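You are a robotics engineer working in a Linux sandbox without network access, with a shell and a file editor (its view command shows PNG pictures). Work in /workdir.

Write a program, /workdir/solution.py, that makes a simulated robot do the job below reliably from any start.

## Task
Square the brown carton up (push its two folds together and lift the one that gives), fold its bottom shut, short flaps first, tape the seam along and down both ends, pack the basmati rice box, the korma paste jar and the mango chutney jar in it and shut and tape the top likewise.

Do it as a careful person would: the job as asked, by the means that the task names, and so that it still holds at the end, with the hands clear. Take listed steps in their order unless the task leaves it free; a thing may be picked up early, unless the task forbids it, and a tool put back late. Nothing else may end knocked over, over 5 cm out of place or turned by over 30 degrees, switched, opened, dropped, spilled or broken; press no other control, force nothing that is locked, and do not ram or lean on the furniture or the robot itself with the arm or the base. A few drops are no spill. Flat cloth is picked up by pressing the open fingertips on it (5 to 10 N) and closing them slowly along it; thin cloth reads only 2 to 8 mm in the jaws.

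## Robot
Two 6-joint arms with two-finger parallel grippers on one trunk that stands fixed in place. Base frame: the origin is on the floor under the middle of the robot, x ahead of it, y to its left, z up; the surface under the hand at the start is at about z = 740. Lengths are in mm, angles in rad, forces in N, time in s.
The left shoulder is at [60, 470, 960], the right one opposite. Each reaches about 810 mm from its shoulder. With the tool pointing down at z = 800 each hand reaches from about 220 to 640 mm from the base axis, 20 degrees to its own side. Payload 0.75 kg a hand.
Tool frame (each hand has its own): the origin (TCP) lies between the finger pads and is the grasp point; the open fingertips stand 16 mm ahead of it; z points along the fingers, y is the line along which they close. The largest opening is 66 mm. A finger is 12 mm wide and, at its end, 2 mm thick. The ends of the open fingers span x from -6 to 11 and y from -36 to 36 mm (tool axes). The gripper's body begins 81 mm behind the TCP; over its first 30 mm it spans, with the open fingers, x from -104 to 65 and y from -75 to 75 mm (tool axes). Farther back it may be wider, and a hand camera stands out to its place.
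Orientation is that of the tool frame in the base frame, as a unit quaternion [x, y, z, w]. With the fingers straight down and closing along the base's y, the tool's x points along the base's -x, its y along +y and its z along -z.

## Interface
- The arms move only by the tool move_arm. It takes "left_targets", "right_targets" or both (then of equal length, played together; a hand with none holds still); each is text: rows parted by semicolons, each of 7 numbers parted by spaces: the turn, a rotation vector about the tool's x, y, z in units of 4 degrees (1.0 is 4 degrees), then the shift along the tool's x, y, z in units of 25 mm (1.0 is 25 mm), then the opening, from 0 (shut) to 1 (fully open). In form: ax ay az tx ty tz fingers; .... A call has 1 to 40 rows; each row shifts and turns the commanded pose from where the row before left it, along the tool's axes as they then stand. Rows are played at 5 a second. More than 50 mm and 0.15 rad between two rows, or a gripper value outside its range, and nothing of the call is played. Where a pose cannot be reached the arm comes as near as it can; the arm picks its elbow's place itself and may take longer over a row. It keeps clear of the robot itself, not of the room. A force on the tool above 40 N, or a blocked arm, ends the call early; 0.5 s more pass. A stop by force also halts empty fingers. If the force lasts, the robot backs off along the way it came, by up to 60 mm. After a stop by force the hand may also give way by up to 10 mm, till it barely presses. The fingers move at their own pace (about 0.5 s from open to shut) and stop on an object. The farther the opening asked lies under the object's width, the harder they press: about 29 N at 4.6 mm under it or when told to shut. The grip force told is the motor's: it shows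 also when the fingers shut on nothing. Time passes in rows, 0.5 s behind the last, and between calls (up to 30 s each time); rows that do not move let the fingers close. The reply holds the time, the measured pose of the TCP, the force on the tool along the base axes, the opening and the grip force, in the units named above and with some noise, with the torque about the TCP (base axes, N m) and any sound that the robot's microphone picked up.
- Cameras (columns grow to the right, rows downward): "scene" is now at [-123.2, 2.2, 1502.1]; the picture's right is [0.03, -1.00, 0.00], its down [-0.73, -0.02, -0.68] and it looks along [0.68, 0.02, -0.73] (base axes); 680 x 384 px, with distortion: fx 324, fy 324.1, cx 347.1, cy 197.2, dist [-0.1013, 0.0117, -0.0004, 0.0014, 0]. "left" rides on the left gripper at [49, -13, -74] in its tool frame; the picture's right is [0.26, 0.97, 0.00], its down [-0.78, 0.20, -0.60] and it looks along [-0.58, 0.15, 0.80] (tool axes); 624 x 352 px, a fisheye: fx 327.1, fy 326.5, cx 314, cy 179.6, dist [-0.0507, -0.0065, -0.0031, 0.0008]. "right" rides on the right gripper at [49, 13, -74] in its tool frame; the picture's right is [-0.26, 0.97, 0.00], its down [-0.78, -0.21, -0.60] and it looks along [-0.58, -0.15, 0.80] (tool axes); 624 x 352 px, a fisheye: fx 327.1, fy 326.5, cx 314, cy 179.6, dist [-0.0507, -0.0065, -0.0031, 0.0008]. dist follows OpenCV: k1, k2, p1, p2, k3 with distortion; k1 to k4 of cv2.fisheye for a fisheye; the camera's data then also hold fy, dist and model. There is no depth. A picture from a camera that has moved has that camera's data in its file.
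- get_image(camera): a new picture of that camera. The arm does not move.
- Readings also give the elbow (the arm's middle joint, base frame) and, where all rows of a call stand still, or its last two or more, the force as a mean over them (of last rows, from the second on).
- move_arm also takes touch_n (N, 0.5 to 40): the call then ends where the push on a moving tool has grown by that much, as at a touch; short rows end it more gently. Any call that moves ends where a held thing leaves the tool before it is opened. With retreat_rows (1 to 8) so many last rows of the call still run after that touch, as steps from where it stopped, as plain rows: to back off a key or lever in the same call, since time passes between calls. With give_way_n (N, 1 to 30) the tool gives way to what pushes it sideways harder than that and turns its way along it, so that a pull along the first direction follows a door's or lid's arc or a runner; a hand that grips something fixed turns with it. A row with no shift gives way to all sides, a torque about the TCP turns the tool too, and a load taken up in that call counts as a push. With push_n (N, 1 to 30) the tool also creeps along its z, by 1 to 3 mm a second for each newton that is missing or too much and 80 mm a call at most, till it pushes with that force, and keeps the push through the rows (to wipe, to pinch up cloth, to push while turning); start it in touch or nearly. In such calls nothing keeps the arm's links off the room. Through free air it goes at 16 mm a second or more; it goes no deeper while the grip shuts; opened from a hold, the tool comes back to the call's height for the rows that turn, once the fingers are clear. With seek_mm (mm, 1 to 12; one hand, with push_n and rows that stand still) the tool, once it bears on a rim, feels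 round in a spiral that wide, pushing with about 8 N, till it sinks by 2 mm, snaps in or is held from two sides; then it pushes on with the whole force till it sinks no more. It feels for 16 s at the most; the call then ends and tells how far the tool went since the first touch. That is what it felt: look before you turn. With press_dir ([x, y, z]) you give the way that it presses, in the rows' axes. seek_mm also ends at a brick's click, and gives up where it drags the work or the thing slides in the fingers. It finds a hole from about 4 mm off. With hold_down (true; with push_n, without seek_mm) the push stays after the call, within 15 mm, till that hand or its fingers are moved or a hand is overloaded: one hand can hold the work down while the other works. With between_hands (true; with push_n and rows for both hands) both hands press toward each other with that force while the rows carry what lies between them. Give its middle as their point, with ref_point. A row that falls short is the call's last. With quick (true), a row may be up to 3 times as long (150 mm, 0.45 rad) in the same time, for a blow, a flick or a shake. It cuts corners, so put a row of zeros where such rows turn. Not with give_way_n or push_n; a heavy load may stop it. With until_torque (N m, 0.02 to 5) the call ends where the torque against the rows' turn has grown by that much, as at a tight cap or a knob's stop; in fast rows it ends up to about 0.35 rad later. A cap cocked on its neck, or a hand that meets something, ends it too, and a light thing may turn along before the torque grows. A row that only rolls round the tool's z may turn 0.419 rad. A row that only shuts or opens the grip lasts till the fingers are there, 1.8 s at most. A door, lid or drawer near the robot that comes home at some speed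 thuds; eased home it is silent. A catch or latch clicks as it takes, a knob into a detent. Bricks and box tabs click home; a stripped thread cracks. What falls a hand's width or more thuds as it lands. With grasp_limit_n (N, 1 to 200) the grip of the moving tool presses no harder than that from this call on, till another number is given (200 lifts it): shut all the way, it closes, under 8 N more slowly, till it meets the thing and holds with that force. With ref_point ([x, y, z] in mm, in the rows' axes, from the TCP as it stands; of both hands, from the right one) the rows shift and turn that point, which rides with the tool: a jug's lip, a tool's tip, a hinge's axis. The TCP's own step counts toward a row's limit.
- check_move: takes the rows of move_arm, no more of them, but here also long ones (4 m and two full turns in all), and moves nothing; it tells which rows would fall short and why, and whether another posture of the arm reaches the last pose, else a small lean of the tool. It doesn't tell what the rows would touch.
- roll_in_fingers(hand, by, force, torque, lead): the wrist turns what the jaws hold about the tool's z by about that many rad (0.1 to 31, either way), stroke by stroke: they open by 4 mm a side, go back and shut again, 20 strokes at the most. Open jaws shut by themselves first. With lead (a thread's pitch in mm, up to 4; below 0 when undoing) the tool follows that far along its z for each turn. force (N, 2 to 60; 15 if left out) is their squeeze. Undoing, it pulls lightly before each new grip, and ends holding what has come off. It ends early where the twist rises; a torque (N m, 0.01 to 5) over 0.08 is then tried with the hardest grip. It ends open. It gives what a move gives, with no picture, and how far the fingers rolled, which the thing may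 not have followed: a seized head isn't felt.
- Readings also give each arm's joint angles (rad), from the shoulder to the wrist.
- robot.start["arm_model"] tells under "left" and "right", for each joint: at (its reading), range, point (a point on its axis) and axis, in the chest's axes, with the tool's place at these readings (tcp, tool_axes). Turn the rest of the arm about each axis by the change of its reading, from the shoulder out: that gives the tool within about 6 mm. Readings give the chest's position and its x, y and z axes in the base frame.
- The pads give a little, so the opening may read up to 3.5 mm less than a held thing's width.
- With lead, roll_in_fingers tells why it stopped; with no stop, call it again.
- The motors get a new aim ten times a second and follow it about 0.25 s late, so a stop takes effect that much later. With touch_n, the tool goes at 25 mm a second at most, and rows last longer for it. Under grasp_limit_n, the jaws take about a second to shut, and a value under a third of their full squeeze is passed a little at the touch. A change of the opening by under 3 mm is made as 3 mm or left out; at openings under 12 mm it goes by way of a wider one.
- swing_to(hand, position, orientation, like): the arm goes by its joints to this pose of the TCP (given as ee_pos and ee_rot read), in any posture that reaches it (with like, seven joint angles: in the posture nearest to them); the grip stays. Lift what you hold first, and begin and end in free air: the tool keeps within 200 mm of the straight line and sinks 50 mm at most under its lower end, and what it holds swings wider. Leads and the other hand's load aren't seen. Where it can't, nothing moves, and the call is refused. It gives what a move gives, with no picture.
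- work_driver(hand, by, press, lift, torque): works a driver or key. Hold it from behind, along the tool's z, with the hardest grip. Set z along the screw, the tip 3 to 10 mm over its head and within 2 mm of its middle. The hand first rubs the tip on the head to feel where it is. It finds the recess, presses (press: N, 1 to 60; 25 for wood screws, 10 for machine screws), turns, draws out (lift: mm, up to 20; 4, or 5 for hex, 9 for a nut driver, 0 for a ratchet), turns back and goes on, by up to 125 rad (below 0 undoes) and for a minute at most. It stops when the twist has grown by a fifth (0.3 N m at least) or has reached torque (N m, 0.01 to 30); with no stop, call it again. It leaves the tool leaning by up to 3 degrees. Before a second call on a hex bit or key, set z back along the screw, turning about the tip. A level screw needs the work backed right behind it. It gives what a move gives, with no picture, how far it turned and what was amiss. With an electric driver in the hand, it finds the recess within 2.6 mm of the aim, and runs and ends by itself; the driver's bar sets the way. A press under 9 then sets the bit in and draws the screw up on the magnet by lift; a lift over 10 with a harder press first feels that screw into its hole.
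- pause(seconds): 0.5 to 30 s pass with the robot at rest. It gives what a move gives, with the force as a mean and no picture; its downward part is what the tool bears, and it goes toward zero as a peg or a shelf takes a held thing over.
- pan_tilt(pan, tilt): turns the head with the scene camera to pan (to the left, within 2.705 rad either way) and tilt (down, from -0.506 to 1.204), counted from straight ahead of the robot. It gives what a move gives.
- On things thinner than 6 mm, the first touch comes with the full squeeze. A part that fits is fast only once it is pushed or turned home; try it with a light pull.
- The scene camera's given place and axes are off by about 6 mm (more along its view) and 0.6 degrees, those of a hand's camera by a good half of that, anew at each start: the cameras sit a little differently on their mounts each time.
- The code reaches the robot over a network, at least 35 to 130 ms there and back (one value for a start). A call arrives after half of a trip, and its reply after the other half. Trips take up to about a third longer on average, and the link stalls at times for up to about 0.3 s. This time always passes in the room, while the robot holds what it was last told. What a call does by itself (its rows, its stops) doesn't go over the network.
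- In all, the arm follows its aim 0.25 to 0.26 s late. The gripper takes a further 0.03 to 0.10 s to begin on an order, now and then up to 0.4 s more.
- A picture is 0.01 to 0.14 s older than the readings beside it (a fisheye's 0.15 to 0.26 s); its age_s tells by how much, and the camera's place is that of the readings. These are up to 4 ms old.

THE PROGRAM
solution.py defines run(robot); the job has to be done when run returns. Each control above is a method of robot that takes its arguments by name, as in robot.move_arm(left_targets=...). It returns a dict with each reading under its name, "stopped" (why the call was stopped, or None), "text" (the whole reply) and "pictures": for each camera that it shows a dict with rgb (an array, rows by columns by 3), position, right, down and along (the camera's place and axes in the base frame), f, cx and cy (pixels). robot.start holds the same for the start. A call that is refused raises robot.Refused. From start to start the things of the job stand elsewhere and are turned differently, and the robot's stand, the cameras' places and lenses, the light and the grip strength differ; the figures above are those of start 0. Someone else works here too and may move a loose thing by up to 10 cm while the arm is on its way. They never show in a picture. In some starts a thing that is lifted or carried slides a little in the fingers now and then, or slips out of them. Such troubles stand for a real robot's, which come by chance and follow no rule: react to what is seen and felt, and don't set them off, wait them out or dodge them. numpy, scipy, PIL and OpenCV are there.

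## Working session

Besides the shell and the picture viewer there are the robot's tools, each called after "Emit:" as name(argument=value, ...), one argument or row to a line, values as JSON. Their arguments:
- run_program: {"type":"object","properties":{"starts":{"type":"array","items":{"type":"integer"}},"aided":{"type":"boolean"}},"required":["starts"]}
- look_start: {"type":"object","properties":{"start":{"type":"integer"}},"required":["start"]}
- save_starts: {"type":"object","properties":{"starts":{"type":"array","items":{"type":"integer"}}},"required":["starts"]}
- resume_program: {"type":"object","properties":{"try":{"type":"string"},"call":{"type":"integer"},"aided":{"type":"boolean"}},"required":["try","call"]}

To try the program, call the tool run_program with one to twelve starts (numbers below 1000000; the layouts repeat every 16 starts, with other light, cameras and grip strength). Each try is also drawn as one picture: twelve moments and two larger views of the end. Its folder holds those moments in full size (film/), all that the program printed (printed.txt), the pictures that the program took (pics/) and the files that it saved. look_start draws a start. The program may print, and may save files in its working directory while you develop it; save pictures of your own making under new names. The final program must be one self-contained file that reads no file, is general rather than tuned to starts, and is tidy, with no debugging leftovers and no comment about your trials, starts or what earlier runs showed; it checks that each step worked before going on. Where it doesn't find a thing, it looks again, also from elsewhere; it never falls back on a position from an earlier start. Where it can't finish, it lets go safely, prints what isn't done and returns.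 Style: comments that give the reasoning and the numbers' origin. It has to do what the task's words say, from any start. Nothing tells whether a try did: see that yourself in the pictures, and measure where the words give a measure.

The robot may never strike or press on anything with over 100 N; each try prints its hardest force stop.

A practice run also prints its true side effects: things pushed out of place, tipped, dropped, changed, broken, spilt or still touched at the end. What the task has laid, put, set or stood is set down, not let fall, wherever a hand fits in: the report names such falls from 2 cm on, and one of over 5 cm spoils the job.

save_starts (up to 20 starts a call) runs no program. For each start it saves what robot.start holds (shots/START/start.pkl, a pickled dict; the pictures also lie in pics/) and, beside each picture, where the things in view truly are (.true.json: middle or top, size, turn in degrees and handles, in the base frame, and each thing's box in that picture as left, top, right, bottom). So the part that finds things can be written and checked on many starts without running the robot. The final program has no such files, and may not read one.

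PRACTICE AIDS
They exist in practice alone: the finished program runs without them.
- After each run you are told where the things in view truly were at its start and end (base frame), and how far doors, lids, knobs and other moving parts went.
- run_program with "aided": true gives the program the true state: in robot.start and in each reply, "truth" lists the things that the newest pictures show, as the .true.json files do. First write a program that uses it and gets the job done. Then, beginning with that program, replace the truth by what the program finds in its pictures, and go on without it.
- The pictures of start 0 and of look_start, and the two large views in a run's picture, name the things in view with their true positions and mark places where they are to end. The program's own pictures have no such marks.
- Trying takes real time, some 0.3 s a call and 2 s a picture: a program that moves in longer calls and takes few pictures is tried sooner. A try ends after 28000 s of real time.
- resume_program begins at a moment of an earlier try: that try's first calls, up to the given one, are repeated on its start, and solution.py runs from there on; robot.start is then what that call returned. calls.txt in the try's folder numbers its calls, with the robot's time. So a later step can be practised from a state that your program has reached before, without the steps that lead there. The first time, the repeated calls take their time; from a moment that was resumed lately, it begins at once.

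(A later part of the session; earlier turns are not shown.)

```bash
cd /workdir && sed -n 1,470p src/e_job.py
```

```text
# ------------------------------------------------------------------------------------------------
# The job
# ------------------------------------------------------------------------------------------------

# Where the carton is worked on. Only near this place and turn do both hands reach all its flaps
# and the tape gun both its end walls. The table's edge may be as far out as x = 300.
WORK = Frame((358, -50), 58)
LYING_AT = Frame((415, -85), 0)
STANDING_AT = Frame((352, -50), 0)
# What the carton and the left fingers sweep: while it lies, and while it is turned over.
SWEPT = ([LYING_AT.at(u, w, 0) for u in (-300, 135) for w in (-127, 127)] + [LYING_AT.at(240, 0, 0)]
         + [WORK.at(u, w, 0) for u in (-120, 120) for w in (-90, 170)])

MOST_TRIES = 8


def both(make):
    return {hand: make(hand, SIDE[hand]) for hand in HANDS}


def on_flap(hand, frame, outward, half, hinge, angle, radius, lean, camera, gap=6, aside=0):
    """Fingertips gap mm outside a flap that stands at an angle, radius mm from its hinge."""
    tip = (frame.c + outward * (half - radius * sin(angle) + gap * cos(angle))
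           + Z * (hinge + radius * cos(angle) + gap * sin(angle)) + aside)
    return fingers_at(hand, tip, outward, lean, camera)


def on_short_flap(hand, frame, stance, angle, radius, lean, push=0, camera=-135, **more):
    """Only turned by 45 degrees does the gripper fit between the long flaps."""
    outward = SIDE[hand] * frame.u
    pose = on_flap(hand, frame, outward, HALF_LONG, HINGE[stance] - SHORT_DROP, angle, radius, lean, camera, **more)
    return pose.shifted(overreach(hand, pose.p, -push * outward))


def on_long_flap(hand, frame, stance, angle, radius=60, gap=6, up=0):
    s = SIDE[hand]
    tip = frame.at(s * 18, s * (HALF_SHORT - radius * sin(angle) + gap * cos(angle)),
                   HINGE[stance] + radius * cos(angle) + gap * sin(angle) + up)
    return fingers_at(hand, tip, s * unit(WORK.u + 0.8 * WORK.w), 30, 180)


def pinching(frame, point, pitch, swung=0):
    """Jaws that close on a flap whose hinge runs along u, the fingers pitched down from w."""
    fingers = frame.w * cos(pitch) - Z * sin(pitch)
    return Pose(point, tool_axes(fingers, np.cross(frame.u, fingers)) @ turn(Y, swung))


class Job:
    """Chooses each step from what the eyes see, so a step that has failed comes up again by itself."""

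    def __init__(self, robot):
        self.arms = Arms(robot)
        self.eyes = Eyes(self.arms)
        self.carton = self.expected = Carton(LYING, Frame((420, -150), 0), 2, (0,) * 8)
        self.goods, self.parked, self.packed, self.taped = {}, {}, [], []
        self.handled, self.astray = None, {}       # the good that the left hand is at; where it lost others
        self.lying_at = LYING_AT
        self.good_rest = self.gun_rest = None      # where the thing in a hand goes back to
        self.gun_home, self.gun_moved = None, False
        self.roller = ROLLER
        self.creased = False                       # the short bottom flaps, since the long ones were last pushed
        self.tries = Counter()

    def expect(self, **changes):
        self.expected = self.expected._replace(**changes)

    def look(self, lost=False):
        self.carton = self.expected = self.eyes.carton(self.expected, self.carton, lost)
        return self.carton.frame

    def look_past_hands(self, **changes):
        self.carton = self.expected = self.eyes.carton_by_hands(self.carton._replace(**changes))
        return self.carton.frame

    def calibrate(self):
        self.eyes.calibrate(self.carton)

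    def confirm(self):
        """Just before the hands touch: nobody has moved the carton since their ways were planned."""
        if not self.eyes.carton_by_hands(self.carton, 110).frame.near(self.carton.frame, 14, 6):
            raise Setback("the carton has been moved")

    def to_do(self):
        jobs = [("tape the bottom", BOTTOM_UP in self.taped), *((f"pack the {name}", name in self.packed) for name in GOODS),
                ("tape the top", UPRIGHT in self.taped), ("put the tape gun back", not self.gun_moved)]
        return [job for job, done in jobs if not done]

    def next_step(self):
        carton = self.carton
        bottom, top = carton.flaps[:4], carton.flaps[4:]
        if not self.arms.offsets["left"].any() and self.tries["calibrate"] < 2:
            return self.calibrate
        if self.gun_moved and (self.tries["tidy_gun"] < 4 or UPRIGHT in self.taped):
            return self.tidy_gun
        if self.astray:
            return self.right_good
        if carton.stance == LYING:
            if carton.shear > 17:
                return self.stand_up
            self.goods = self.eyes.goods(GOODS, self.goods)
            if any(map(self.in_the_way, GOODS)):
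                return self.make_room
            # The right hand needs 395 mm between the front wall's middle and the tape gun.
            self.lying_at = Frame((LYING_AT.c[0], max(LYING_AT.c[1], self.eyes.gun().c[1] + 395)), 0)
            return self.open_up if carton.frame.near(self.lying_at, 22, 7) else self.fetch
        if BOTTOM_UP not in self.taped:
            if min(bottom[:2]) < 70 or (max(bottom[2:]) < 25 and not self.creased):
                return self.fold_short_bottom
            return self.fold_long_bottom if min(bottom[2:]) < 25 else self.taping_step()
        if carton.stance != UPRIGHT:
            return self.tip_over if carton.stance == BOTTOM_UP else self.set_upright
        if not self.packed and max(top) > -14 and self.tries["splay"] < 2:
            return self.splay
        self.goods = self.eyes.goods([name for name in GOODS if name not in self.packed], self.goods)
        if self.goods:
            return self.make_room if any(map(self.in_the_way, self.goods)) else self.pack
        return self.fold_top if min(top[2:]) < 22 else self.taping_step()

    def work(self):
        self.arms.call("pan_tilt", pan=-0.04, tilt=0.88)
        for hand in HANDS:
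            self.arms.put_at(hand, HOME[hand])
        self.go_on(lost=True)

    def go_on(self, lost):
        while self.to_do():
            name = "look"
            try:
                self.look(lost)
                step = self.next_step()
                name, lost = step.__name__, False
                self.count(name)
                step()
            except Setback as setback:
                print(f"{name}: {setback}")
                self.count("setback")
                self.stand_back()
                lost = True

    def count(self, name):
        self.tries[name] += 1
        if self.tries[name] > MOST_TRIES * (2 if name == "setback" else 1):
            raise GiveUp(f"too many tries at {name.replace('_', ' ')}")

    def put_back(self):
        arms = self.arms
        if self.gun_rest and arms.holds("right"):
            # Drawn straight up, the gun pulls any tape that it has laid across its blade.
            arms.glide({"right": arms.raised("right", TABLE + 400)}, step=12)
            self.put_gun_back()
        if self.good_rest and arms.holds("left"):
            self.put(*self.good_rest, TABLE + 280)

    def stand_back(self):
        """Puts back what the hands carry, at a second try if need be, lets go of the carton and takes the arms home."""
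        arms = self.arms
        for _ in range(2):
            with suppress(Setback):
                self.put_back()
        if self.handled:
            self.astray[self.handled] = level(arms.measured("left").p)
        self.handled = self.good_rest = self.gun_rest = None
        for hand in HANDS:
            with suppress(Setback):
                if arms.holds(hand):
                    arms.let_go({hand: min(1, (arms.width(hand) + 18) / OPENING)})
            with suppress(Setback):
                arms.glide({hand: arms.raised(hand, TABLE + 300)}, step=14)
        for hand in HANDS:
            with suppress(Setback):
                arms.put_at(hand, HOME[hand])

    # --- goods ---------------------------------------------------------------------------------

    @staticmethod
    def grip_on(name, good):
        p = vec(good.p[0], good.p[1], TABLE + 57)
        if name == RICE:
            pose = either_way("left", Pose(p, tool_axes(-Z, heading(good.yaw + 90))), 0)
        else:
            pose = Pose(p, tool_axes(-Z, np.cross(Z, p - SHOULDER["left"])))
        return pose

    def pick(self, name):
        """Takes a good from above; gives how the hand leans on it and how high above its foot the hand holds it."""
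        arms, good = self.arms, self.goods[name]
        self.handled, plain = name, self.grip_on(name, good)
        # Leaned about its fingertips, the hand keeps both of them as far from the top's edges as before.
        grip = within_reach("left", plain, pivot=TIP * Z)
        arms.swing({"left": within_reach("left", grip.shifted(190 * Z)).gripping(1)})
        for _ in range(3):
            hover = grip.shifted(Z * (48 + abs(grip.axes[2, 1]) * OPENING / 2))
            arms.glide({"left": hover}, step=20, rest=1)
            arms.settle({"left": hover.p})
            # Hand and camera share whatever error the calibration has left, so it drops out.
            guess, good = good, self.eyes.good_under_hand(name, good)
            plain = plain.turned(Z, good.yaw - guess.yaw if name == RICE else 0).shifted(level(good.p - guess.p))
            grip = within_reach("left", plain.shifted(np.clip(good.p[2], -8, 8) * Z), pivot=TIP * Z)
            if norm(level(good.p - guess.p)) < 20:
                break
        miss = grip.p - arms.measured("left").p
        arms.glide({"left": Pose(arms.aim["left"].p + level(miss), grip.axes)}, step=8)
        for share in (0.7, 0.3):
            arms.shift({"left": share * miss[2] * Z}, step=8, rest=1)
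            # In free air the hand hangs below its aim.
            if arms.measured("left").p[2] > arms.aim["left"].p[2] + 6:
                raise Setback(f"a finger stands on the {name}")
        arms.settle({"left": grip.p}, weights=(1, 1, 1))
        # The full squeeze, up to 33 N, can crush the rice's thin box.
        arms.grip({"left": 0}, 24 if name == RICE else FULL_GRIP)
        if not 36 < arms.width("left") < 58:
            raise Setback(f"the {name} is not in the jaws")
        held = arms.measured("left").p
        self.good_rest = Pose(level(held) + TABLE * Z, grip.axes), held[2] - TABLE
        return plain.axes.T @ grip.axes, held[2] - TABLE

    def put(self, foot, height, over, aside=np.zeros(3)):
        """Carries the good at the height over, lowers it so far aside of its place, slides it there and sets it down."""
        arms = self.arms
        # On a nearly straight arm, the joints' friction in a brisk lift can read as over 40 N.
        arms.glide({"left": arms.raised("left", over)}, step=15 if stretch("left", arms.aim["left"]) < 540 else 5)
        arms.swing({"left": within_reach("left", foot.shifted(aside + Z * (over - foot.p[2])))}, step=25, spin=6)
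        if self.in_carton(foot.p):
            self.confirm()

        def above(step):
            return within_reach("left", foot.shifted(step + height * Z), limit=FULL_STRETCH - 8)

        hover = above(aside + 75 * Z)
        arms.glide({"left": hover}, step=12, rest=1)
        arms.settle({"left": hover.p})
        low = arms.aim["left"].p - hover.p + 30 * Z
        arms.glide({"left": [above(low + aside), above(low)]}, step=8, rest=1)
        arms.set_down({"left": foot.p[2] + height})
        if arms.measured("left").p[2] > foot.p[2] + height + 22:
            raise Setback(f"the {self.handled} bears on something before it is down")
        self.good_rest = None
        arms.let_go({"left": (arms.width("left") + 11) / OPENING})
        arms.glide({"left": arms.raised("left", over)}, step=12)
        self.handled = None

    def in_carton(self, point):
        return self.carton.stance == UPRIGHT and (abs(self.carton.frame.local(point)[:2]) < (HALF_LONG, HALF_SHORT)).all()

    def right_good(self):
        """A good that has slipped or was missed may lie on its side. It stays astray till it is no longer seen lying."""
        name = next(iter(self.astray))
        place = self.eyes.strayed_to(name, self.astray.pop(name))
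        if self.in_carton(place):
            return self.packed.append(name)
        self.handled, self.goods[name] = name, self.goods[name]._replace(p=place)
        room = self.eyes.room(name, self.goods)
        good = self.eyes.lying(name, place)
        if good:
            ways = [heading(good.yaw + spin) for spin in ((90, -90) if name == RICE else (180,))]
            ends = good.p + 85 * np.array(ways)
            beyond_reach = np.maximum(0, np.linalg.norm(ends - level(SHOULDER["left"]), axis=1) - 560)
            way = ways[np.argmax(np.minimum(room(ends), 70) - beyond_reach / 2)]
            self.tip_up(name, good.p + LYING_HALF * way, way)
            self.astray[name] = good.p
        self.arms.put_at("left", HOME["left"])
        self.handled = None

    def tip_up(self, name, edge, way):
        """Two fingertips, astride a jar, press 10 mm from the top's edge and draw it over the lower one.

        A jar follows them slowly round its arc. The light box slides away instead, unless the stroke is brisk.
        """
        arms, across = self.arms, np.cross(Z, way)
        top, lean, step, *stages = ((45, 10, 49, (8, -4), (54, -16), (80, -13)) if name == RICE else
                                    (49, 20, 5, (8, -4), (20, -10), (30, -20), (40, -27), (58, -16)))
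        # On a stroke toward the trunk, the wrist stays back so that the gripper clears the base plate.
        lean += min(0, way[0]) * np.interp(edge[0], (270, 390), (40, 0))
        plain = either_way("left", Pose(edge + (TABLE + top + TIP) * Z, tool_axes(-Z, across), 28 / OPENING), 0)

        def at(ahead, up):
            return within_reach("left", plain.turned(across, lean, TIP * Z).shifted(ahead * way + up * Z), pivot=TIP * Z)

        hover = at(-10, 26)
        arms.swing({"left": at(-10, 110)})
        arms.glide({"left": hover}, step=15, rest=1)
        arms.settle({"left": hover.p})
        lead = arms.aim["left"].p - hover.p
        arms.glide({"left": at(-10, -4).shifted(lead)}, step=5, rest=1)
        arms.glide({"left": [at(*stage).shifted(lead) for stage in stages]}, step=step, rest=1)
        arms.glide({"left": arms.raised("left", TABLE + 200)}, step=12)

    def off_the_work(self, points):
        """How far each point lies outside what the work sweeps, the flat carton's present place included."""
        corners = SWEPT + [self.carton.frame.at(u, w, 0) for u, w in ((135, -127), (235, 0), (135, 127))
                           if self.carton.stance == LYING]
        hull = cv2.convexHull(np.float32(corners)[:, :2].copy())
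        return np.array([-cv2.pointPolygonTest(hull, (p[0], p[1]), True) for p in points])

    def too_far(self, name):
        """Only with the hand leaned can the arm reach it, and so it couldn't be put into the carton."""
        return stretch("left", self.grip_on(name, self.goods[name])) > STRETCH

    def in_the_way(self, name):
        good = self.goods[name]
        if name in self.parked and norm(good.p - self.parked[name].p) < 25:
            return False
        return self.too_far(name) or (self.carton.stance == LYING and
                                      self.off_the_work(discs(name, good.p, good.yaw)).min() < JAR_RADIUS + 22)

    def parking(self, name, room):
        """The roomiest spot near the work, and outside it, where the hand can take the thing from straight above."""
        x, y = np.mgrid[260:620:8, 100:520:8]
        spots = np.stack([x.ravel(), y.ravel(), 0 * x.ravel()], 1).astype(float)
        reach = np.linalg.norm(spots - level(SHOULDER["left"]), axis=1)
        spots = spots[(reach > 235) & (reach < 550)]
        best = None
        for yaw in (90, 135, 0) if name == RICE else (0,):
            outside = np.min([self.off_the_work(disc) for disc in discs(name, spots, yaw)], 0) - JAR_RADIUS
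            free = np.min([room(disc) for disc in discs(name, spots, yaw)], 0) - JAR_RADIUS
            cost = outside + 10 * np.maximum(0, 30 - free) + 40 * np.maximum(0, 36 - outside) + 1e5 * (free < 10)
            if name in self.parked:
                # It did not get or stay there, so another spot is better.
                cost += 300 * (np.linalg.norm(spots - self.parked[name].p, axis=1) < 40)
            if best is None or cost.min() < best[0]:
                best = cost.min(), Good(spots[cost.argmin()], yaw)
        if best[0] >= 1e4:
            raise Setback(f"there is no room to put the {name} aside")
        return best[1]

    def beyond_grasp(self, name):
        """Leaned sideways by more than 26 degrees, the open jaws no longer fit over it."""
        with suppress(Setback):
            return abs(within_reach("left", self.grip_on(name, self.goods[name]), pivot=TIP * Z).axes[2, 1]) > sin(26)
        return True

    def draw_nearer(self, name, room):
        """Slides a good 80 mm toward the arm, along the roomiest way, by the fingertips pressed on its top."""
        arms, good = self.arms, self.goods[name]
        toward, middles = unit(level(SHOULDER["left"] - good.p)), np.array(discs(name, *good))
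        way = max((turn(Z, spin) @ toward for spin in (0, 20, -20, 40, -40)),
                  key=lambda way: min(45, *room(middles + 40 * way), *room(middles + 80 * way)))
        tip = level(middles[np.argmax(middles @ toward)]) + GOOD_TOP * Z

        def on_top(ahead, up):
            pose = Pose(tip + ahead * way + (up + TIP) * Z, tool_axes(-Z, toward), 0)
            return within_reach("left", pose, limit=FULL_STRETCH - 10, pivot=TIP * Z)

        self.handled, hover = name, on_top(0, 35)
        arms.swing({"left": on_top(40, 150)})
        arms.glide({"left": hover}, step=15, rest=1)
        arms.glide({"left": on_top(0, 0)}, step=5, rest=1)
        if arms.measured("left").p[2] < on_top(0, -8).p[2]:
            raise Setback(f"the {name} is not under the fingertips")
        arms.glide({"left": [on_top(80, 4), on_top(80, 130)]}, step=6)
        arms.put_at("left", HOME["left"])
        self.handled, self.goods[name] = None, good._replace(p=good.p + 70 * way)

    def make_room(self):
        name = min(filter(self.in_the_way, self.goods), key=lambda n: norm(self.goods[n].p - SHOULDER["left"]))
        room = self.eyes.room(name, self.goods)
        if self.beyond_grasp(name):
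            return self.draw_nearer(name, room)
        spot = self.parking(name, room)
        lean, height = self.pick(name)
        # A leaned grip must keep its lean; turn it so that the wrist stays bent, off its singular straight.
        plain = self.grip_on(name, spot)
        options = [Pose(plain.p, turn(Z, spin) @ plain.axes @ lean)
                   for spin in ((0, 180) if name == RICE else (0, 60, -60, 120, -120))]

        def awkward(pose):
            q = joints_for("left", pose)
            if q is None or (pose.p - 104 * pose.axes[:, 0])[0] < 200:
                return 1e3
            return abs(q[5]) / 10 + max(0, abs(q[5]) - 160) * 10 + max(0, 25 - q[4]) * 2

        self.parked[name] = spot
        self.put(Pose(spot.p + TABLE * Z, min(options, key=awkward).axes), height, TABLE + 175)
        self.goods[name] = spot
        self.arms.put_at("left", HOME["left"])

    # Each good's place (u, w), and where it is lowered, well clear of the others. The third of the
    # carton at the right end stays empty, for the right flap is creased through it.
    PLACES = {RICE: ((50, 0), (50, 0)), KORMA: ((12, -35), (-20, -20)), MANGO: ((12, 35), (-40, 24))}

    def pack(self):
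        name, frame = next(iter(self.goods)), self.carton.frame
        if not self.in_carton(self.goods[name].p):
            _, height = self.pick(name)
            (u, w), entry = self.PLACES[name]
            # The gripper's long side points to the carton's middle.
            grip = Pose(frame.at(u, w, TABLE + 2 * CARD + height), tool_axes(-Z, frame.u * np.sign(w or 1)))
            foot = (either_way("left", grip, 0) if name == RICE else grip).shifted(-height * Z)
            self.put(foot, height, TABLE + 275, frame.at(*entry, 0) - level(foot.p))
            self.arms.put_at("left", HOME["left"])
        self.packed.append(name)

    # --- squaring up ---------------------------------------------------------------------------

    @staticmethod
    def at_folds(frame, shear=0, push=0, gap=0, up=0, jaws=13):
        """Fingertips at the lying carton's folds, pushing them together with so many N.

        Each hand stands on the table with one corner of its fingertips, and is leaned so that the
        opposite corner is as high as the crease: 3.5 mm at the left fold, 8.7 mm at the right one.
        The right jaws are turned by 45 degrees, for a tip's edge would wedge itself into the crease.
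        The left hand leans farther as the left wall rises toward it.
        """
        corner = (jaws / 2 + 8) * cos(45) * (frame.u * cos(25) + Z * sin(25))
        fold = {"left": frame.at(112 + gap, 0, TABLE + 1 + up),
                "right": frame.at(-110 - 152 * cos(shear) - gap, 0, TABLE + 152 * sin(shear) + up)
                + 2 * corner[2] * Z - corner}
        line = unit(fold["left"] - fold["right"])
        hold = {"left": (frame.u, np.interp(shear, (55, 85), (37, 47)), 90), "right": (-frame.u, 25, -45, jaws / OPENING)}
        share = {"left": -0.65, "right": 1}
        return lambda hand: fingers_at(
            hand, fold[hand] + overreach(hand, fold[hand], share[hand] * push * line), *hold[hand])

    def land_at_folds(self, frame, hands, **hold):
        """Feels for the table beside the folds; gives what to add to each hand's poses to be level with it."""
        arms = self.arms
        hover, beside = (self.at_folds(frame, gap=15, up=up, **hold) for up in (30, 0))
        arms.come({h: hover(h) for h in hands}, TABLE + 160)
        arms.settle({h: hover(h).p for h in hands})
        self.confirm()
        arms.set_down({h: beside(h).p[2] + 2 for h in hands})
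        return {h: Z * (arms.measured(h).p[2] - beside(h).p[2]) for h in hands}

    def through(self, offsets, *ways, **options):
        self.arms.glide({h: [way(h).shifted(offset) for way in ways] for h, offset in offsets.items()}, **options)

    def drag(self, frame, place, spots):
        """Slides the flat carton by fingertips pressed on it, at so many mm along it for each hand."""
        arms = self.arms

        def on_top(frame, up):
            tips = {h: frame.at(u, 0, TABLE + 11 + up) for h, u in spots.items()}
            return {h: fingers_at(h, tip, unit(level(SHOULDER[h] - tip)), 8, -90 * SIDE[h], grip=0.5)
                    for h, tip in tips.items()}

        hover = on_top(frame, 25)
        arms.come(hover, TABLE + 160)
        arms.settle({h: pose.p for h, pose in hover.items()})
        self.confirm()
        self.expect(frame=place)
        arms.set_down({h: pose.p[2] for h, pose in on_top(frame, 0).items()})
        sunk = {h: Z * (arms.aim[h].p[2] - pose.p[2]) for h, pose in on_top(frame, 0).items()}
        # The arms trail their aim by some 12 mm under this drag, and the fingertips slip by a third of a turn.
        beyond = Frame(place.c + (place.c - frame.c) * 12 / max(12, norm(place.c - frame.c)),
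                       place.psi + (place.psi - frame.psi) / 2)
        stages = [Frame(frame.c + (beyond.c - frame.c) * t, frame.psi + (beyond.psi - frame.psi) * t)
                  for t in np.linspace(0, 1, 5)] + [Frame(place.c, beyond.psi)]
        arms.glide({h: [on_top(stage, 0)[h].shifted(sunk[h]) for stage in stages] for h in spots},
                   step=5, spin=2, rest=1, push_n=3)
        arms.leave(list(spots), TABLE + 160)

    def fetch(self):
        """Brings the flat carton to where both hands work well; with one hand while the left cannot reach it."""
        frame = self.carton.frame
        if norm(level(frame.at(70, 0, 0) - SHOULDER["left"])) < 640:
            self.drag(frame, self.lying_at, {"left": 75, "right": -135})
        else:
            self.drag(frame, Frame(self.lying_at.at(12, -10, 0), frame.psi), {"right": -75})

    def span(self):
        left, right = (pose.p + TIP * pose.axes[:, 2] for pose in map(self.arms.measured, HANDS))
        return norm(left - right)

    def close_in(self, frame, hold):
        """The left tip stays on the table, and the right one slides the carton up to it.

        A fingertip pushed along the table can dig in, so its aim never leads by more than 10 N, and rises if it sticks.
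        """
        arms = self.arms
```

```bash
cd /workdir && cat src/d4_eyes.py && cat src/d2_things.py && cat bld && cat work/ed.py
```

```text
class Eyes:
    """Takes the pictures and finds the things of the job in them."""

    def __init__(self, arms):
        self.arms, self.mounts = arms, {camera: np.zeros(6) for camera in CAMERAS}
        self.goods_view = None

    def shot(self, camera, scale=1):
        view = View(self.arms.call("get_image", camera=camera)["pictures"][camera], scale)
        return Shot(camera, view, self.arms.reading(camera) if camera in HANDS else None)

    def view(self, camera="scene", scale=1):
        shot = self.shot(camera, scale)
        shot.view.eye, shot.view.axes = true_camera(shot, self.arms.offsets, self.mounts)
        return shot.view

    def calibrate(self, carton):
        """Hands and cameras are up to 20 mm and 6 degrees from where they are read; looks at the table take that out."""
        arms, shots = self.arms, [self.shot("scene")]
        # One hand comes in over the middle as the other goes out.
        for left, right in zip(LOOKS, LOOKS[::-1]):
            arms.swing({"left": pose_for("left", left).gripping(1), "right": pose_for("right", right * MIRROR).gripping(1)})
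            arms.call("pause", seconds=0.5)
            shots += [self.shot(hand) for hand in HANDS]
        arms.offsets, self.mounts = calibration(shots, surface_with(carton.frame))
        for hand in HANDS:
            arms.put_at(hand, HOME[hand])

    def find(self, what, hand, detect, least, view=None):
        """Tries the head's camera, then the hand's own from four places, its picture shrunk to the head's scale."""
        score, found = detect(view or self.view())
        if score >= least:
            return found
        for x, y in ((300, 470), (420, 330), (300, 240), (360, 60)):
            self.arms.swing({hand: within_reach(hand, Pose(vec(x, y * SIDE[hand], 1060), DOWN, 1))})
            score, found = detect(self.view(hand, 0.5))
            if score >= least:
                self.arms.put_at(hand, HOME[hand])
                return found
        raise Setback(f"the {what} is nowhere to be seen")

    def carton(self, expected, before, lost):
        """The carton after a step, which may have left it as before; with lost, it may be anywhere near."""
        ranges = {k: (int(min(pair)) - 16, min(int(max(pair)) + 16, 108 if k % 4 < 2 else 92))
                  for k, pair in enumerate(zip(expected.flaps, before.flaps)) if np.ptp(pair) > 15}

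        def detect(view):
            edges, reach = Edges(view), (170, 44) if lost else (110, 16)
            score, carton = located(edges, expected, *reach)
            if before is not expected:
                other_score, other = located(edges, before, *reach)
                if other_score > 1.1 * score:
                    score, carton = other_score, other
            if lost and ON_SIDE in (expected.stance, before.stance):
                return score, fit_stance(edges, carton)
            if carton.stance == BOTTOM_UP and max(expected.flaps[2:]) < 25 and (lost or ranges):
                return score, fit_short_flaps(edges, carton)
            if expected.flaps == SHUT.get(carton.stance) and tape_along(view, carton) > 0.9:
                return score, carton._replace(flaps=expected.flaps)
            if lost and ranges:
                carton = located(edges, fit_flaps(edges, carton, ranges), 0, 0)[1]
            return score, fit_flaps(edges, carton, ranges)

        # The score is in mm of edge, each worth about 0.3: even the shut carton has more than 350.
        return self.find("carton", "right", detect, 270)

    def carton_by_hands(self, guess, mm=0):
        """The carton while the hands hide part of it."""
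        return located(Edges(self.view()), guess, mm, 12)[1]

    def carton_under_hand(self, hand, carton):
        """The carton's frame as that hand's own camera sees it, which is the right one to aim that hand by.

        From over the seam it sees mostly lengthwise edges, so only the offset across them is sure.
        """
        frame = carton.frame
        return Frame(frame.at(0, offset_in(self.view(hand, 0.3), carton) @ frame.w, 0), frame.psi)

    def goods(self, names, last):
        view = self.goods_view = self.view()
        return {name: self.find(name, "left", rice_in if name == RICE else lambda v: jar_in(v, name, last.get(name)), 0.5, view)
                for name in names}

    def good_under_hand(self, name, good):
        score, seen = top_in(self.view("left"), name, good)
        if score < (0.55 if name == RICE else 0.8):
            raise Setback(f"the {name} is not under the hand")
        return seen

    def strayed_to(self, name, guess):
        seen = newly_in(self.view(), self.goods_view, name)
        return guess if seen is None else seen

    def lying(self, name, near):
        """The good if it lies on its side, else None. From anywhere but right above, a standing box looks as wide."""
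        focus = vec(-63, 17, 131)    # in the tool's axes: what the camera sees between the open fingertips
        for _ in range(2):
            # At this lean the camera looks down, and the gripper's long side keeps off the trunk and the wall.
            jaws = unit(level(SHOULDER["left"] - near)) * (1 if near[0] < 420 else -1)
            axes = turn(jaws, 26) @ tool_axes(-Z, jaws)
            pose = Pose(near + (TABLE + JAR_RADIUS) * Z - axes @ focus, axes, 1)
            self.arms.swing({"left": within_reach("left", pose, pivot=focus)})
            self.arms.call("pause", seconds=0.5)
            score, good = lying_in(self.view("left", 0.5), name, near)
            near = good.p
        # Far out, the camera looks at a slant and sees a standing jar's side, but then its lid fits better.
        standing = 0 if name == RICE else top_in(self.view("left"), name, good)[0]
        return good if score > max(0.8, standing) else None

    def room(self, name, goods):
        return room_in(self.view(), name, goods)

    def gun(self):
        return self.find("tape gun", "right", gun_in, 0.5)

    def gun_under_hand(self, gun):
        score, seen = handle_in(self.view("right"), gun)
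        # Glare can hide the handle's front, a third of its outline; then the sides do if both cameras agree.
        if score < (0.5 if seen.near(gun, 18, 5) else 0.7):
            raise Setback("the tape gun is not under the hand")
        return seen

    def roller(self, guess, along):
        """The roller in the right tool's axes."""
        view, hand = self.view(), self.arms.measured("right")
        lying = hand.axes @ turn(Y, -GUN_LEAN)
        score, seen = roller_in(view, lying[:, (1, 0, 2)] * (-1, 1, -1), hand.p + hand.axes @ guess, along)
        return hand.axes.T @ (seen - hand.p) if score > 0.3 else guess

    def tape_on(self, carton):
        """The share of the seam under tape, and its lengths down both ends; the right hand looks behind the carton."""
        view = self.view()
        if tape_along(view, carton) < 0.5:
            return 0, 0, 0
        pose = Pose(carton.frame.at(-205, -15, HINGE[carton.stance] + 60), turn(Z, carton.frame.psi + 90) @ DOWN, 1)
        self.arms.swing({"right": within_reach("right", pose)})
        behind = self.view("right", 0.3)
        behind.eye -= offset_in(behind, carton._replace(flaps=SHUT[carton.stance]))
        self.arms.put_at("right", HOME["right"])
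        return tape_along(view, carton), tape_down(view, carton, 1), tape_down(behind, carton, -1)


# Colours as log(red / green) and log(green / blue), which shade leaves alone. Taken against the
# table's, they hardly depend on the light either. Each is given by its middle and its spread.
GOLD = ((0.15, 0.55), (0.17, 0.33))
CHUTNEY = ((0.45, 0.22), (0.2, 0.27))
BLUE = ((-0.45, -0.95), (0.5, 0.5))
COOL = ((-0.4, -0.8), (0.6, 0.66))
RED = ((0.9, -0.05), (0.5, 0.3))
ORANGE = ((0.33, 0.6), (0.2, 0.35))


def tints(view):
    """Each pixel's colour against the table's, which is the commonest one in the picture's brighter part."""
    red, green, blue = np.moveaxis(np.log(blurred(view.rgb, 0.6) + 10), -1, 0)
    tint = np.dstack([red - green, green - blue])
    near = bright = tint[red >= np.percentile(red, 60)]
    for _ in range(3):
        misses = (abs(bright - np.median(near, 0)) / (0.1, 0.15)).max(-1)
        near = bright[misses <= max(1, misses.min())]
    return tint - np.median(near, 0)


def coloured(tint, colour):
    """1 where a picture has the colour, fading to 0 beyond the colour's spread."""
    middle, spread = colour
    return np.float32(np.clip(0.5 + 2 * (1 - np.linalg.norm((tint - middle) / spread, axis=-1)), 0, 1))


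def lid_coloured(view, tint):
    """A lid is gold, but for patches that mirror a lamp: those are nearly white, and much brighter than the table."""
    gold, green = coloured(tint, GOLD), view.rgb[..., 1]
    glare = np.clip((green - np.maximum(205, 1.25 * blurred(green, 20))) / 15, 0, 1)
    return np.maximum(gold, np.minimum(glare, 4 * blurred(gold, 4)))


def arc(radius, z, start=0, end=360, count=24, middle=(0, 0)):
    """Points (u, w, z) round a circle, counted from the direction w."""
    angles = start + (np.arange(count) + 0.5) * (end - start) / count
    return np.column_stack([middle[0] + radius * sin(angles), middle[1] + radius * cos(angles), np.full(count, z)])


def patch(us, ws, zs):
    return np.stack(np.meshgrid(us, ws, zs), -1).reshape(-1, 3)


def turned(points, places):
    """Points or directions (u, w, z) in the axes of each of some places, which are rows of x, y, psi and rise."""
    c, s, zero = cos(places[:, 2]), sin(places[:, 2]), np.zeros(len(places))
    return np.float32(points) @ np.float32([[-s, c, zero], [c, s, zero], [zero, zero, zero + 1]]).transpose(2, 0, 1)


def placed(points, places):
    return turned(points, places) + np.float32(places[:, None, (0, 1, 3)])


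def shows(view, image, points, places):
    """For each place, the mean of an image over the points."""
    return view.sample(image, placed(points, places)).mean(-1)


def lattice(middle, halves, counts):
    axes = [np.linspace(-half, half, 2 * count + 1) if half else [0] for half, count in zip(halves, counts)]
    return np.stack(np.meshgrid(*axes), -1).reshape(-1, len(halves)) + middle


def climb(score, options, halves, rounds=4):
    """The best of some rows of numbers, made better on ever finer lattices; gives its score, too."""
    for k in range(rounds + 1):
        scores = score(options)
        best = options[scores.argmax()]
        options = lattice(best, np.array(halves) / 2 ** k, [2] * len(best))
    return scores.max(), best


# Every 5 mm over as much of the table as the left hand can reach.
GOODS_AREA = lattice((480, 200), (300, 480), (60, 96))


def jar_in(view, name, last=None):
    """A gold lid on a body of the jar's colour, with something else around it. Gives a score of up to 1, too.

    Where the jar was last seen or put, a poorer likeness will do.
    """
    tint = tints(view)
    gold, chutney, shiny = coloured(tint, GOLD), coloured(tint, CHUTNEY), lid_coloured(view, tint)
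    body, either = (gold - chutney if name == KORMA else chutney - gold / 2), np.maximum(gold, chutney)
    lid = np.vstack([arc(19, GOOD_TOP, count=12), arc(10, GOOD_TOP, count=6)])
    front = np.vstack([arc(JAR_RADIUS, TABLE + z, 110, 250, 7) for z in (28, 40)])
    beside = np.vstack([arc(30, GOOD_TOP, -90, 90, 10), patch((-34, 34), 0, TABLE + vec(20, 32, 44))])

    def score(spots):
        away = np.degrees(np.arctan2(*(spots - view.eye[:2]).T[::-1]))
        places = np.column_stack([spots, away, 0 * away])
        known = np.linalg.norm(spots - last.p[:2], axis=1) < 25 if last else 0
        return (0.55 * shows(view, shiny, lid, places) + 0.45 * shows(view, body, front, places)
                - 0.6 * shows(view, either, beside, places) + 0.22 * known)

    spots = GOODS_AREA[view.sample(blurred(shiny, 3), np.insert(GOODS_AREA, 2, GOOD_TOP, 1)) > 0.3]
    if not len(spots):
        return 0, None
    fit, spot = climb(score, spots, (4, 4), 2)
    return fit, Good(level(spot), 0)


def rice_in(view):
    """The only blue thing: a box with blue ends and a blue and white top. Gives a score of about 1, too."""
    tint = tints(view)
    blue, cool = coloured(tint, BLUE), coloured(tint, COOL)
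    spots = np.insert(GOODS_AREA, 2, TABLE + 45, 1)
    rough = spots[view.sample(blurred(blue, 12), spots).argmax()]
    if view.sample(blurred(blue, 12), rough[None])[0] < 0.04:
        return 0, None
    sight, (long, short) = rough - view.eye, RICE_HALF
    shares = np.linspace(-0.92, 0.92, 10)
    top, left, right = (patch(us, long * shares, GOOD_TOP) for us in (short * shares, short + vec(2, 7), -short - vec(2, 7)))
    end = patch(short * shares, -long, np.interp(shares, (-1, 1), (TABLE, GOOD_TOP)))

    def score(places):
        # Behind the top is the table. The near end counts by how large it appears, compared with the top.
        askew = places[:, 2] - bearing(sight)
        behind = np.where(askew < 0, shows(view, cool, left, places), shows(view, cool, right, places))
        size = cos(askew) * norm(level(sight)) * (GOOD_TOP - TABLE) / (-2 * long * sight[2])
        return shows(view, cool, top, places) - behind / 2 + size * (shows(view, blue, end, places) - 0.5)

    fit, (x, y, yaw, _) = climb(score, lattice((*rough[:2], bearing(sight), 0), (60, 48, 90, 0), (10, 8, 9, 0)), (6, 6, 10, 0), 3)
    return fit, Good(vec(x, y, 0), yaw)


def top_in(view, name, good):
    """A lid or the box's top from close above. Its size tells its height, which comes as the result's z."""
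    edges, tint = Edges(view), tints(view)
    image = blurred(coloured(tint, BLUE) if name == RICE else lid_coloured(view, tint), 2)
    if name == RICE:
        yaw, spin, tangents = good.yaw, 4, np.repeat([Y, X], (24, 24), 0)
        inner, line, outer = (np.vstack([patch((-short, short), np.linspace(-48, 48, 12), GOOD_TOP),
                                         patch(np.linspace(-20, 20, 12), (-long, long), GOOD_TOP)])
                              for long, short in RICE_HALF + vec(-2, 0, 2)[:, None])
    else:
        # On its near side the lid is seen against the jar, so only the far side has a contrast in colour.
        yaw, spin, tangents = bearing(good.p - view.eye), 0, arc(1, 0, 90, 450, 48)
        line = arc(LID_RADIUS, GOOD_TOP, count=48)
        inner, outer = (arc(LID_RADIUS + more, GOOD_TOP, -110, 110) for more in (-2, 2))

    def score(places):
        return (shows(view, image, inner, places) - shows(view, image, outer, places)
                + edges.support(placed(line, places), turned(tangents, places), edges.coarse).mean(-1))

    fit, (x, y, yaw, rise) = climb(score, lattice((*good.p[:2], yaw, -2), (28, 28, 2 * spin, 14), (14, 14, 2, 2)),
                                   (2, 2, spin, 6))
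    return fit, Good(vec(x, y, rise), yaw)


def newly_in(view, earlier, name):
    """Where a good's colour has appeared since an earlier picture of the head's camera, or None."""
    colour = {RICE: BLUE, KORMA: GOLD, MANGO: CHUTNEY}[name]
    spots = np.insert(GOODS_AREA, 2, TABLE + 30, 1)
    gain = view.sample(blurred(coloured(tints(view), colour) - coloured(tints(earlier), colour), 5), spots)
    return level(spots[gain.argmax()]) if gain.max() > 0.2 else None


def lying_in(view, name, near):
    """A good that lies on its side, from above; a jar's yaw is where its lid points. Gives a score of about 1, too."""
    edges, tint = Edges(view), tints(view)
    image, shares = coloured(tint, COOL), np.linspace(-0.8, 0.8, 6)
    if name == RICE:
        side = patch(LYING_HALF, np.linspace(-48, 48, 12), TABLE + 2 * RICE_HALF[1])
        ends = patch(LYING_HALF * shares, RICE_HALF[0] * vec(-1, 1), side[0, 2])
        marks = []
    else:
        side = np.vstack([patch(JAR_RADIUS, np.linspace(-28, 6, 8), TABLE + JAR_RADIUS),
                          patch(LID_RADIUS, np.linspace(24, 34, 4), TABLE + JAR_RADIUS)])
        ends, neck, lid, body = (np.vstack([arc(radius, w, -55, 55, 6)[:, (0, 2, 1)] + side[0, 2] * Z for radius, w in rings])
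                                 for rings in (((25, -LYING_HALF), (22, 36)), ((20, 19),), ((22, 26), (22, 32)), ((27, -9), (27, 7))))
        gold, chutney = lid_coloured(view, tint), coloured(tint, CHUTNEY)
        dark = np.minimum(cv2.morphologyEx(np.log(view.rgb[..., 0] + 20), cv2.MORPH_BLACKHAT, np.ones((9, 9))), 0.5)
        image = np.max([image, gold, chutney], 0)
        marks = [(0.3 * (gold - 1), lid), (0.3 * ((gold if name == KORMA else chutney) - 1), body), (dark, neck)]
    line = np.vstack([side, side * (-1, 1, 1), ends])
    outward = np.repeat([X, -X, -Y, Y], (12, 12, 6, 6), 0)
    image = blurred(image, 1.5)
    marks += [(image, line - 4 * outward), (-image, line + 4 * outward)]

    def score(places):
        return (sum(shows(view, mark, points, places) for mark, points in marks)
                + edges.support(placed(line, places), turned(np.cross(Z, outward), places), edges.coarse).mean(-1))

    fit, (x, y, yaw, _) = climb(score, lattice((*near[:2], 0, 0), (66, 66, 180, 0), (13, 13, 18, 0)), (4, 4, 8, 0))
    return fit, Good(vec(x, y, 0), yaw)


def gun_in(view):
    """The tape gun as it lies: a red handle, and a red hub in an orange roll. Gives a score of up to 1, too."""
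    tint = tints(view)
    red, orange = coloured(tint, RED), coloured(tint, ORANGE)
    along = np.linspace(*HANDLE_W, 12)[1:-1]
    handle = [(red, patch(HANDLE_U + vec(-6, 6), along, HANDLE_TOP - 8)), (-red, patch(HANDLE_U + vec(-24, 24), along, HANDLE_TOP - 16))]

    def roll(*span):
        return [(red / 2, arc(32, TABLE + 55, *span, middle=ROLL)), (orange / 2, arc(46, TABLE + 55, *span, middle=ROLL))]

    spots = lattice((480, -400, 0, 0), (330, 400, 0, 0), (47, 57, 0, 0))
    reddest = spots[np.argsort(-shows(view, red, arc(5, HANDLE_TOP - 8, count=4), spots))[:300]]
    handles = np.vstack([reddest + (0, 0, psi, 0) for psi in range(-180, 180, 5)])

    def fit(flipped):
        mirror = vec(-1 if flipped else 1, 1, 1)
        # The side plate leaves a quarter of the roll in sight, and hides the hub's middle.
        parts = handle + (roll(45, 135) + [(-red, arc(14, TABLE + 55, middle=ROLL))] if flipped else roll(0, 360))
        places = handles.copy()
        places[:, :2] -= turned([vec(HANDLE_U, along.mean(), 0) * mirror], handles)[:, 0, :2]
        score, (x, y, psi, _) = climb(lambda at: sum(shows(view, image, points * mirror, at) for image, points in parts) / 2,
                                      places, (4, 4, 3, 0), 3)
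        return score, Gun((x, y), psi, flipped)

    return max(fit(False), fit(True), key=lambda found: found[0])


def handle_in(view, gun):
    """The gun's frame from the outline of its red handle, seen from close above. Gives a score of up to 1, too."""
    # The two tints' difference tells the handle, even where it pales under a lamp, from the roll's shaded side behind it.
    red = blurred(np.clip(0.5 + 4 * (tints(view) @ (1, -1) - 0.52), 0, 1), 1.5)
    # Flipped, the handle droops by 6 mm and the side plate covers 10 mm of it.
    front, top, mirror = (HANDLE_W[1] - 10, HANDLE_TOP - 9, (-1, 1, 1)) if gun.flipped else (HANDLE_W[1], HANDLE_TOP - 3, 1)
    inner, outer = (np.vstack([patch(HANDLE_U + vec(-1, 1) * (HANDLE_HALF + more), np.linspace(front - 80, front - 6, 12), top),
                               patch(HANDLE_U + np.linspace(-6, 6, 12), front + more, top)]) * mirror for more in (-1.5, 1.5))
    fit, (x, y, psi, _) = climb(lambda places: shows(view, red, inner, places) - shows(view, red, outer, places),
                                lattice((*gun.c[:2], gun.psi, 0), (44, 44, 16, 0), (22, 22, 8, 0)), (2, 2, 2, 6))
    return fit, Gun((x, y), psi, gun.flipped)


def roller_in(view, axes, roller, along):
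    """The held gun's roller: a small black end beside the foot of a band of tape. Gives a score of about 1, too.

    Between the flat pads the gun can slide along itself, by so many mm at most, and swing along the roller's axle.
    """
    tape = coloured(tints(view), ORANGE)
    dark = np.minimum(cv2.morphologyEx(np.log(view.rgb[..., 0] + 20), cv2.MORPH_BLACKHAT, np.ones((9, 9))), 1.2)
    band = np.linspace(-18, 18, 5)
    parts = ((dark, np.vstack([arc(7, 27, count=8), arc(3, 27, count=4)])), (-0.5 * dark, arc(12, 41, count=8)),
             (0.3 * tape, patch(0, (-6, 2, 8), band)), (-0.3 * tape, patch(0, (18, 22), band)))

    def score(shifts):
        return sum(view.sample(image, roller + points @ axes.T + (shifts @ axes.T[1:])[:, None]).mean(-1)
                   for image, points in parts) - ((shifts / (5 * along, 70)) ** 2).sum(1)

    fit, best = climb(score, lattice((0, 0), (along, 40), (along // 2, 20)), (2, 2), 2)
    return fit, roller + best @ axes.T[1:]


def room_in(view, name, goods):
    """A function that tells how far points on the table are from anything but bare pine and the good of that name."""
    step, (x0, y0) = 3, (120, -60)
    x, y = np.mgrid[x0:760:step, y0:640:step]
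    table = np.dstack([x, y, np.full(x.shape, TABLE)])
    tint = view.sample(tints(view), table)
    bright = view.sample(np.log(blurred(view.rgb[..., 1], 0.6) + 10), table)
    # Wooden things have the table's colour, but unlike its grain, their edges also run away from the robot.
    edgy = abs(cv2.Sobel(blurred(bright, 1), cv2.CV_32F, 1, 0, scale=1 / 8))
    # Where the light is too much for the camera, pine looks pale, too.
    pale = (tint.sum(-1) < -0.3) & (view.sample(view.rgb[..., 0], table) < 245)
    taken = (tint.sum(-1) > 0.33) | pale | (edgy > 0.055) | (bright < np.median(bright) - 1)
    # The red candles stand in a holder of pine, which reaches some 25 mm beyond them.
    taken |= ndimage.binary_dilation(coloured(tint, RED) > 0.5, iterations=8)
    own = np.vstack([arc(JAR_RADIUS + 9, z) + middle for middle in discs(name, *goods[name]) for z in (TABLE, GOOD_TOP)])
    hidden = cv2.convexHull(np.int32((view.onto(own, TABLE * Z, Z)[:, 1::-1] - (y0, x0)) / step))
    taken = ndimage.binary_opening(cv2.fillConvexPoly(np.uint8(taken), hidden, 0), np.ones((2, 2)))
    # In the shade, the rice box's white side has the table's colour.
    for other in set(goods) - {name}:
        for middle in discs(other, *goods[other]):
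            taken |= np.hypot(x - middle[0], y - middle[1]) < JAR_RADIUS + 2
    # Knots in the wood are smaller than 400 square mm.
    labels, _ = ndimage.label(taken, np.ones((3, 3)))
    room = step * ndimage.distance_transform_edt(~taken | (np.bincount(labels.ravel())[labels] * step ** 2 < 400))
    return lambda points: read_off(room, (points[:, 1::-1] - (y0, x0)) / step)
#!/usr/bin/env python3
# bld [stop=step] [patience=N] [last=N] [loud=step:level,...] [from=run@call] [x=extra.py] [final]
import sys,glob,os,py_compile
a=dict(x.split('=',1) if '=' in x else (x,1) for x in sys.argv[1:])
src=''.join(open(f).read() for f in sorted(glob.glob('/workdir/src/*.py')))
if 'final' not in a:
    res=None
    if 'from' in a:
        res=[(os.path.basename(sorted(glob.glob(f'/workdir/runs/{r}*'))[0]),int(c)) for r,c in (x.split('@') for x in a['from'].split(','))]
    loud={k:int(v) for k,v in (x.split(':') for x in a.get('loud','').split(',') if x)}
    src+=f"\nRESUME={res!r}; STOP={a.get('stop')!r}; PATIENCE={int(a.get('patience',3))}; LAST={int(a.get('last',99))}; LOUD={loud!r}\n"+open('/workdir/dev/over.py').read()
    if 'x' in a: src+=open(a['x']).read()
open('/workdir/solution.py','w').write(src); py_compile.compile('/workdir/solution.py',doraise=True)
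"""helpers to replace methods in the sources"""
import re
def swap(path, first, nxt, new):
    s = open(path).read()
    a = s.index(first); b = s.index(nxt, a + 1) if nxt else len(s)
    open(path, 'w').write(s[:a] + new + s[b:])
def sub(path, old, new, n=1):
    s = open(path).read(); assert s.count(old) >= 1 and (n == 0 or s.count(old) == n), (s.count(old), old)
    open(path, 'w').write(s.replace(old, new))
A, B, C, D, J = ('/workdir/src/' + f for f in ('a_head.py', 'b_arms.py', 'c_model.py', 'd1_camera.py', 'e_job.py'))
T_, K_, E_ = ('/workdir/src/' + f for f in ('d2_things.py', 'd3_carton.py', 'd4_eyes.py')); O = '/workdir/dev/over.py'
```

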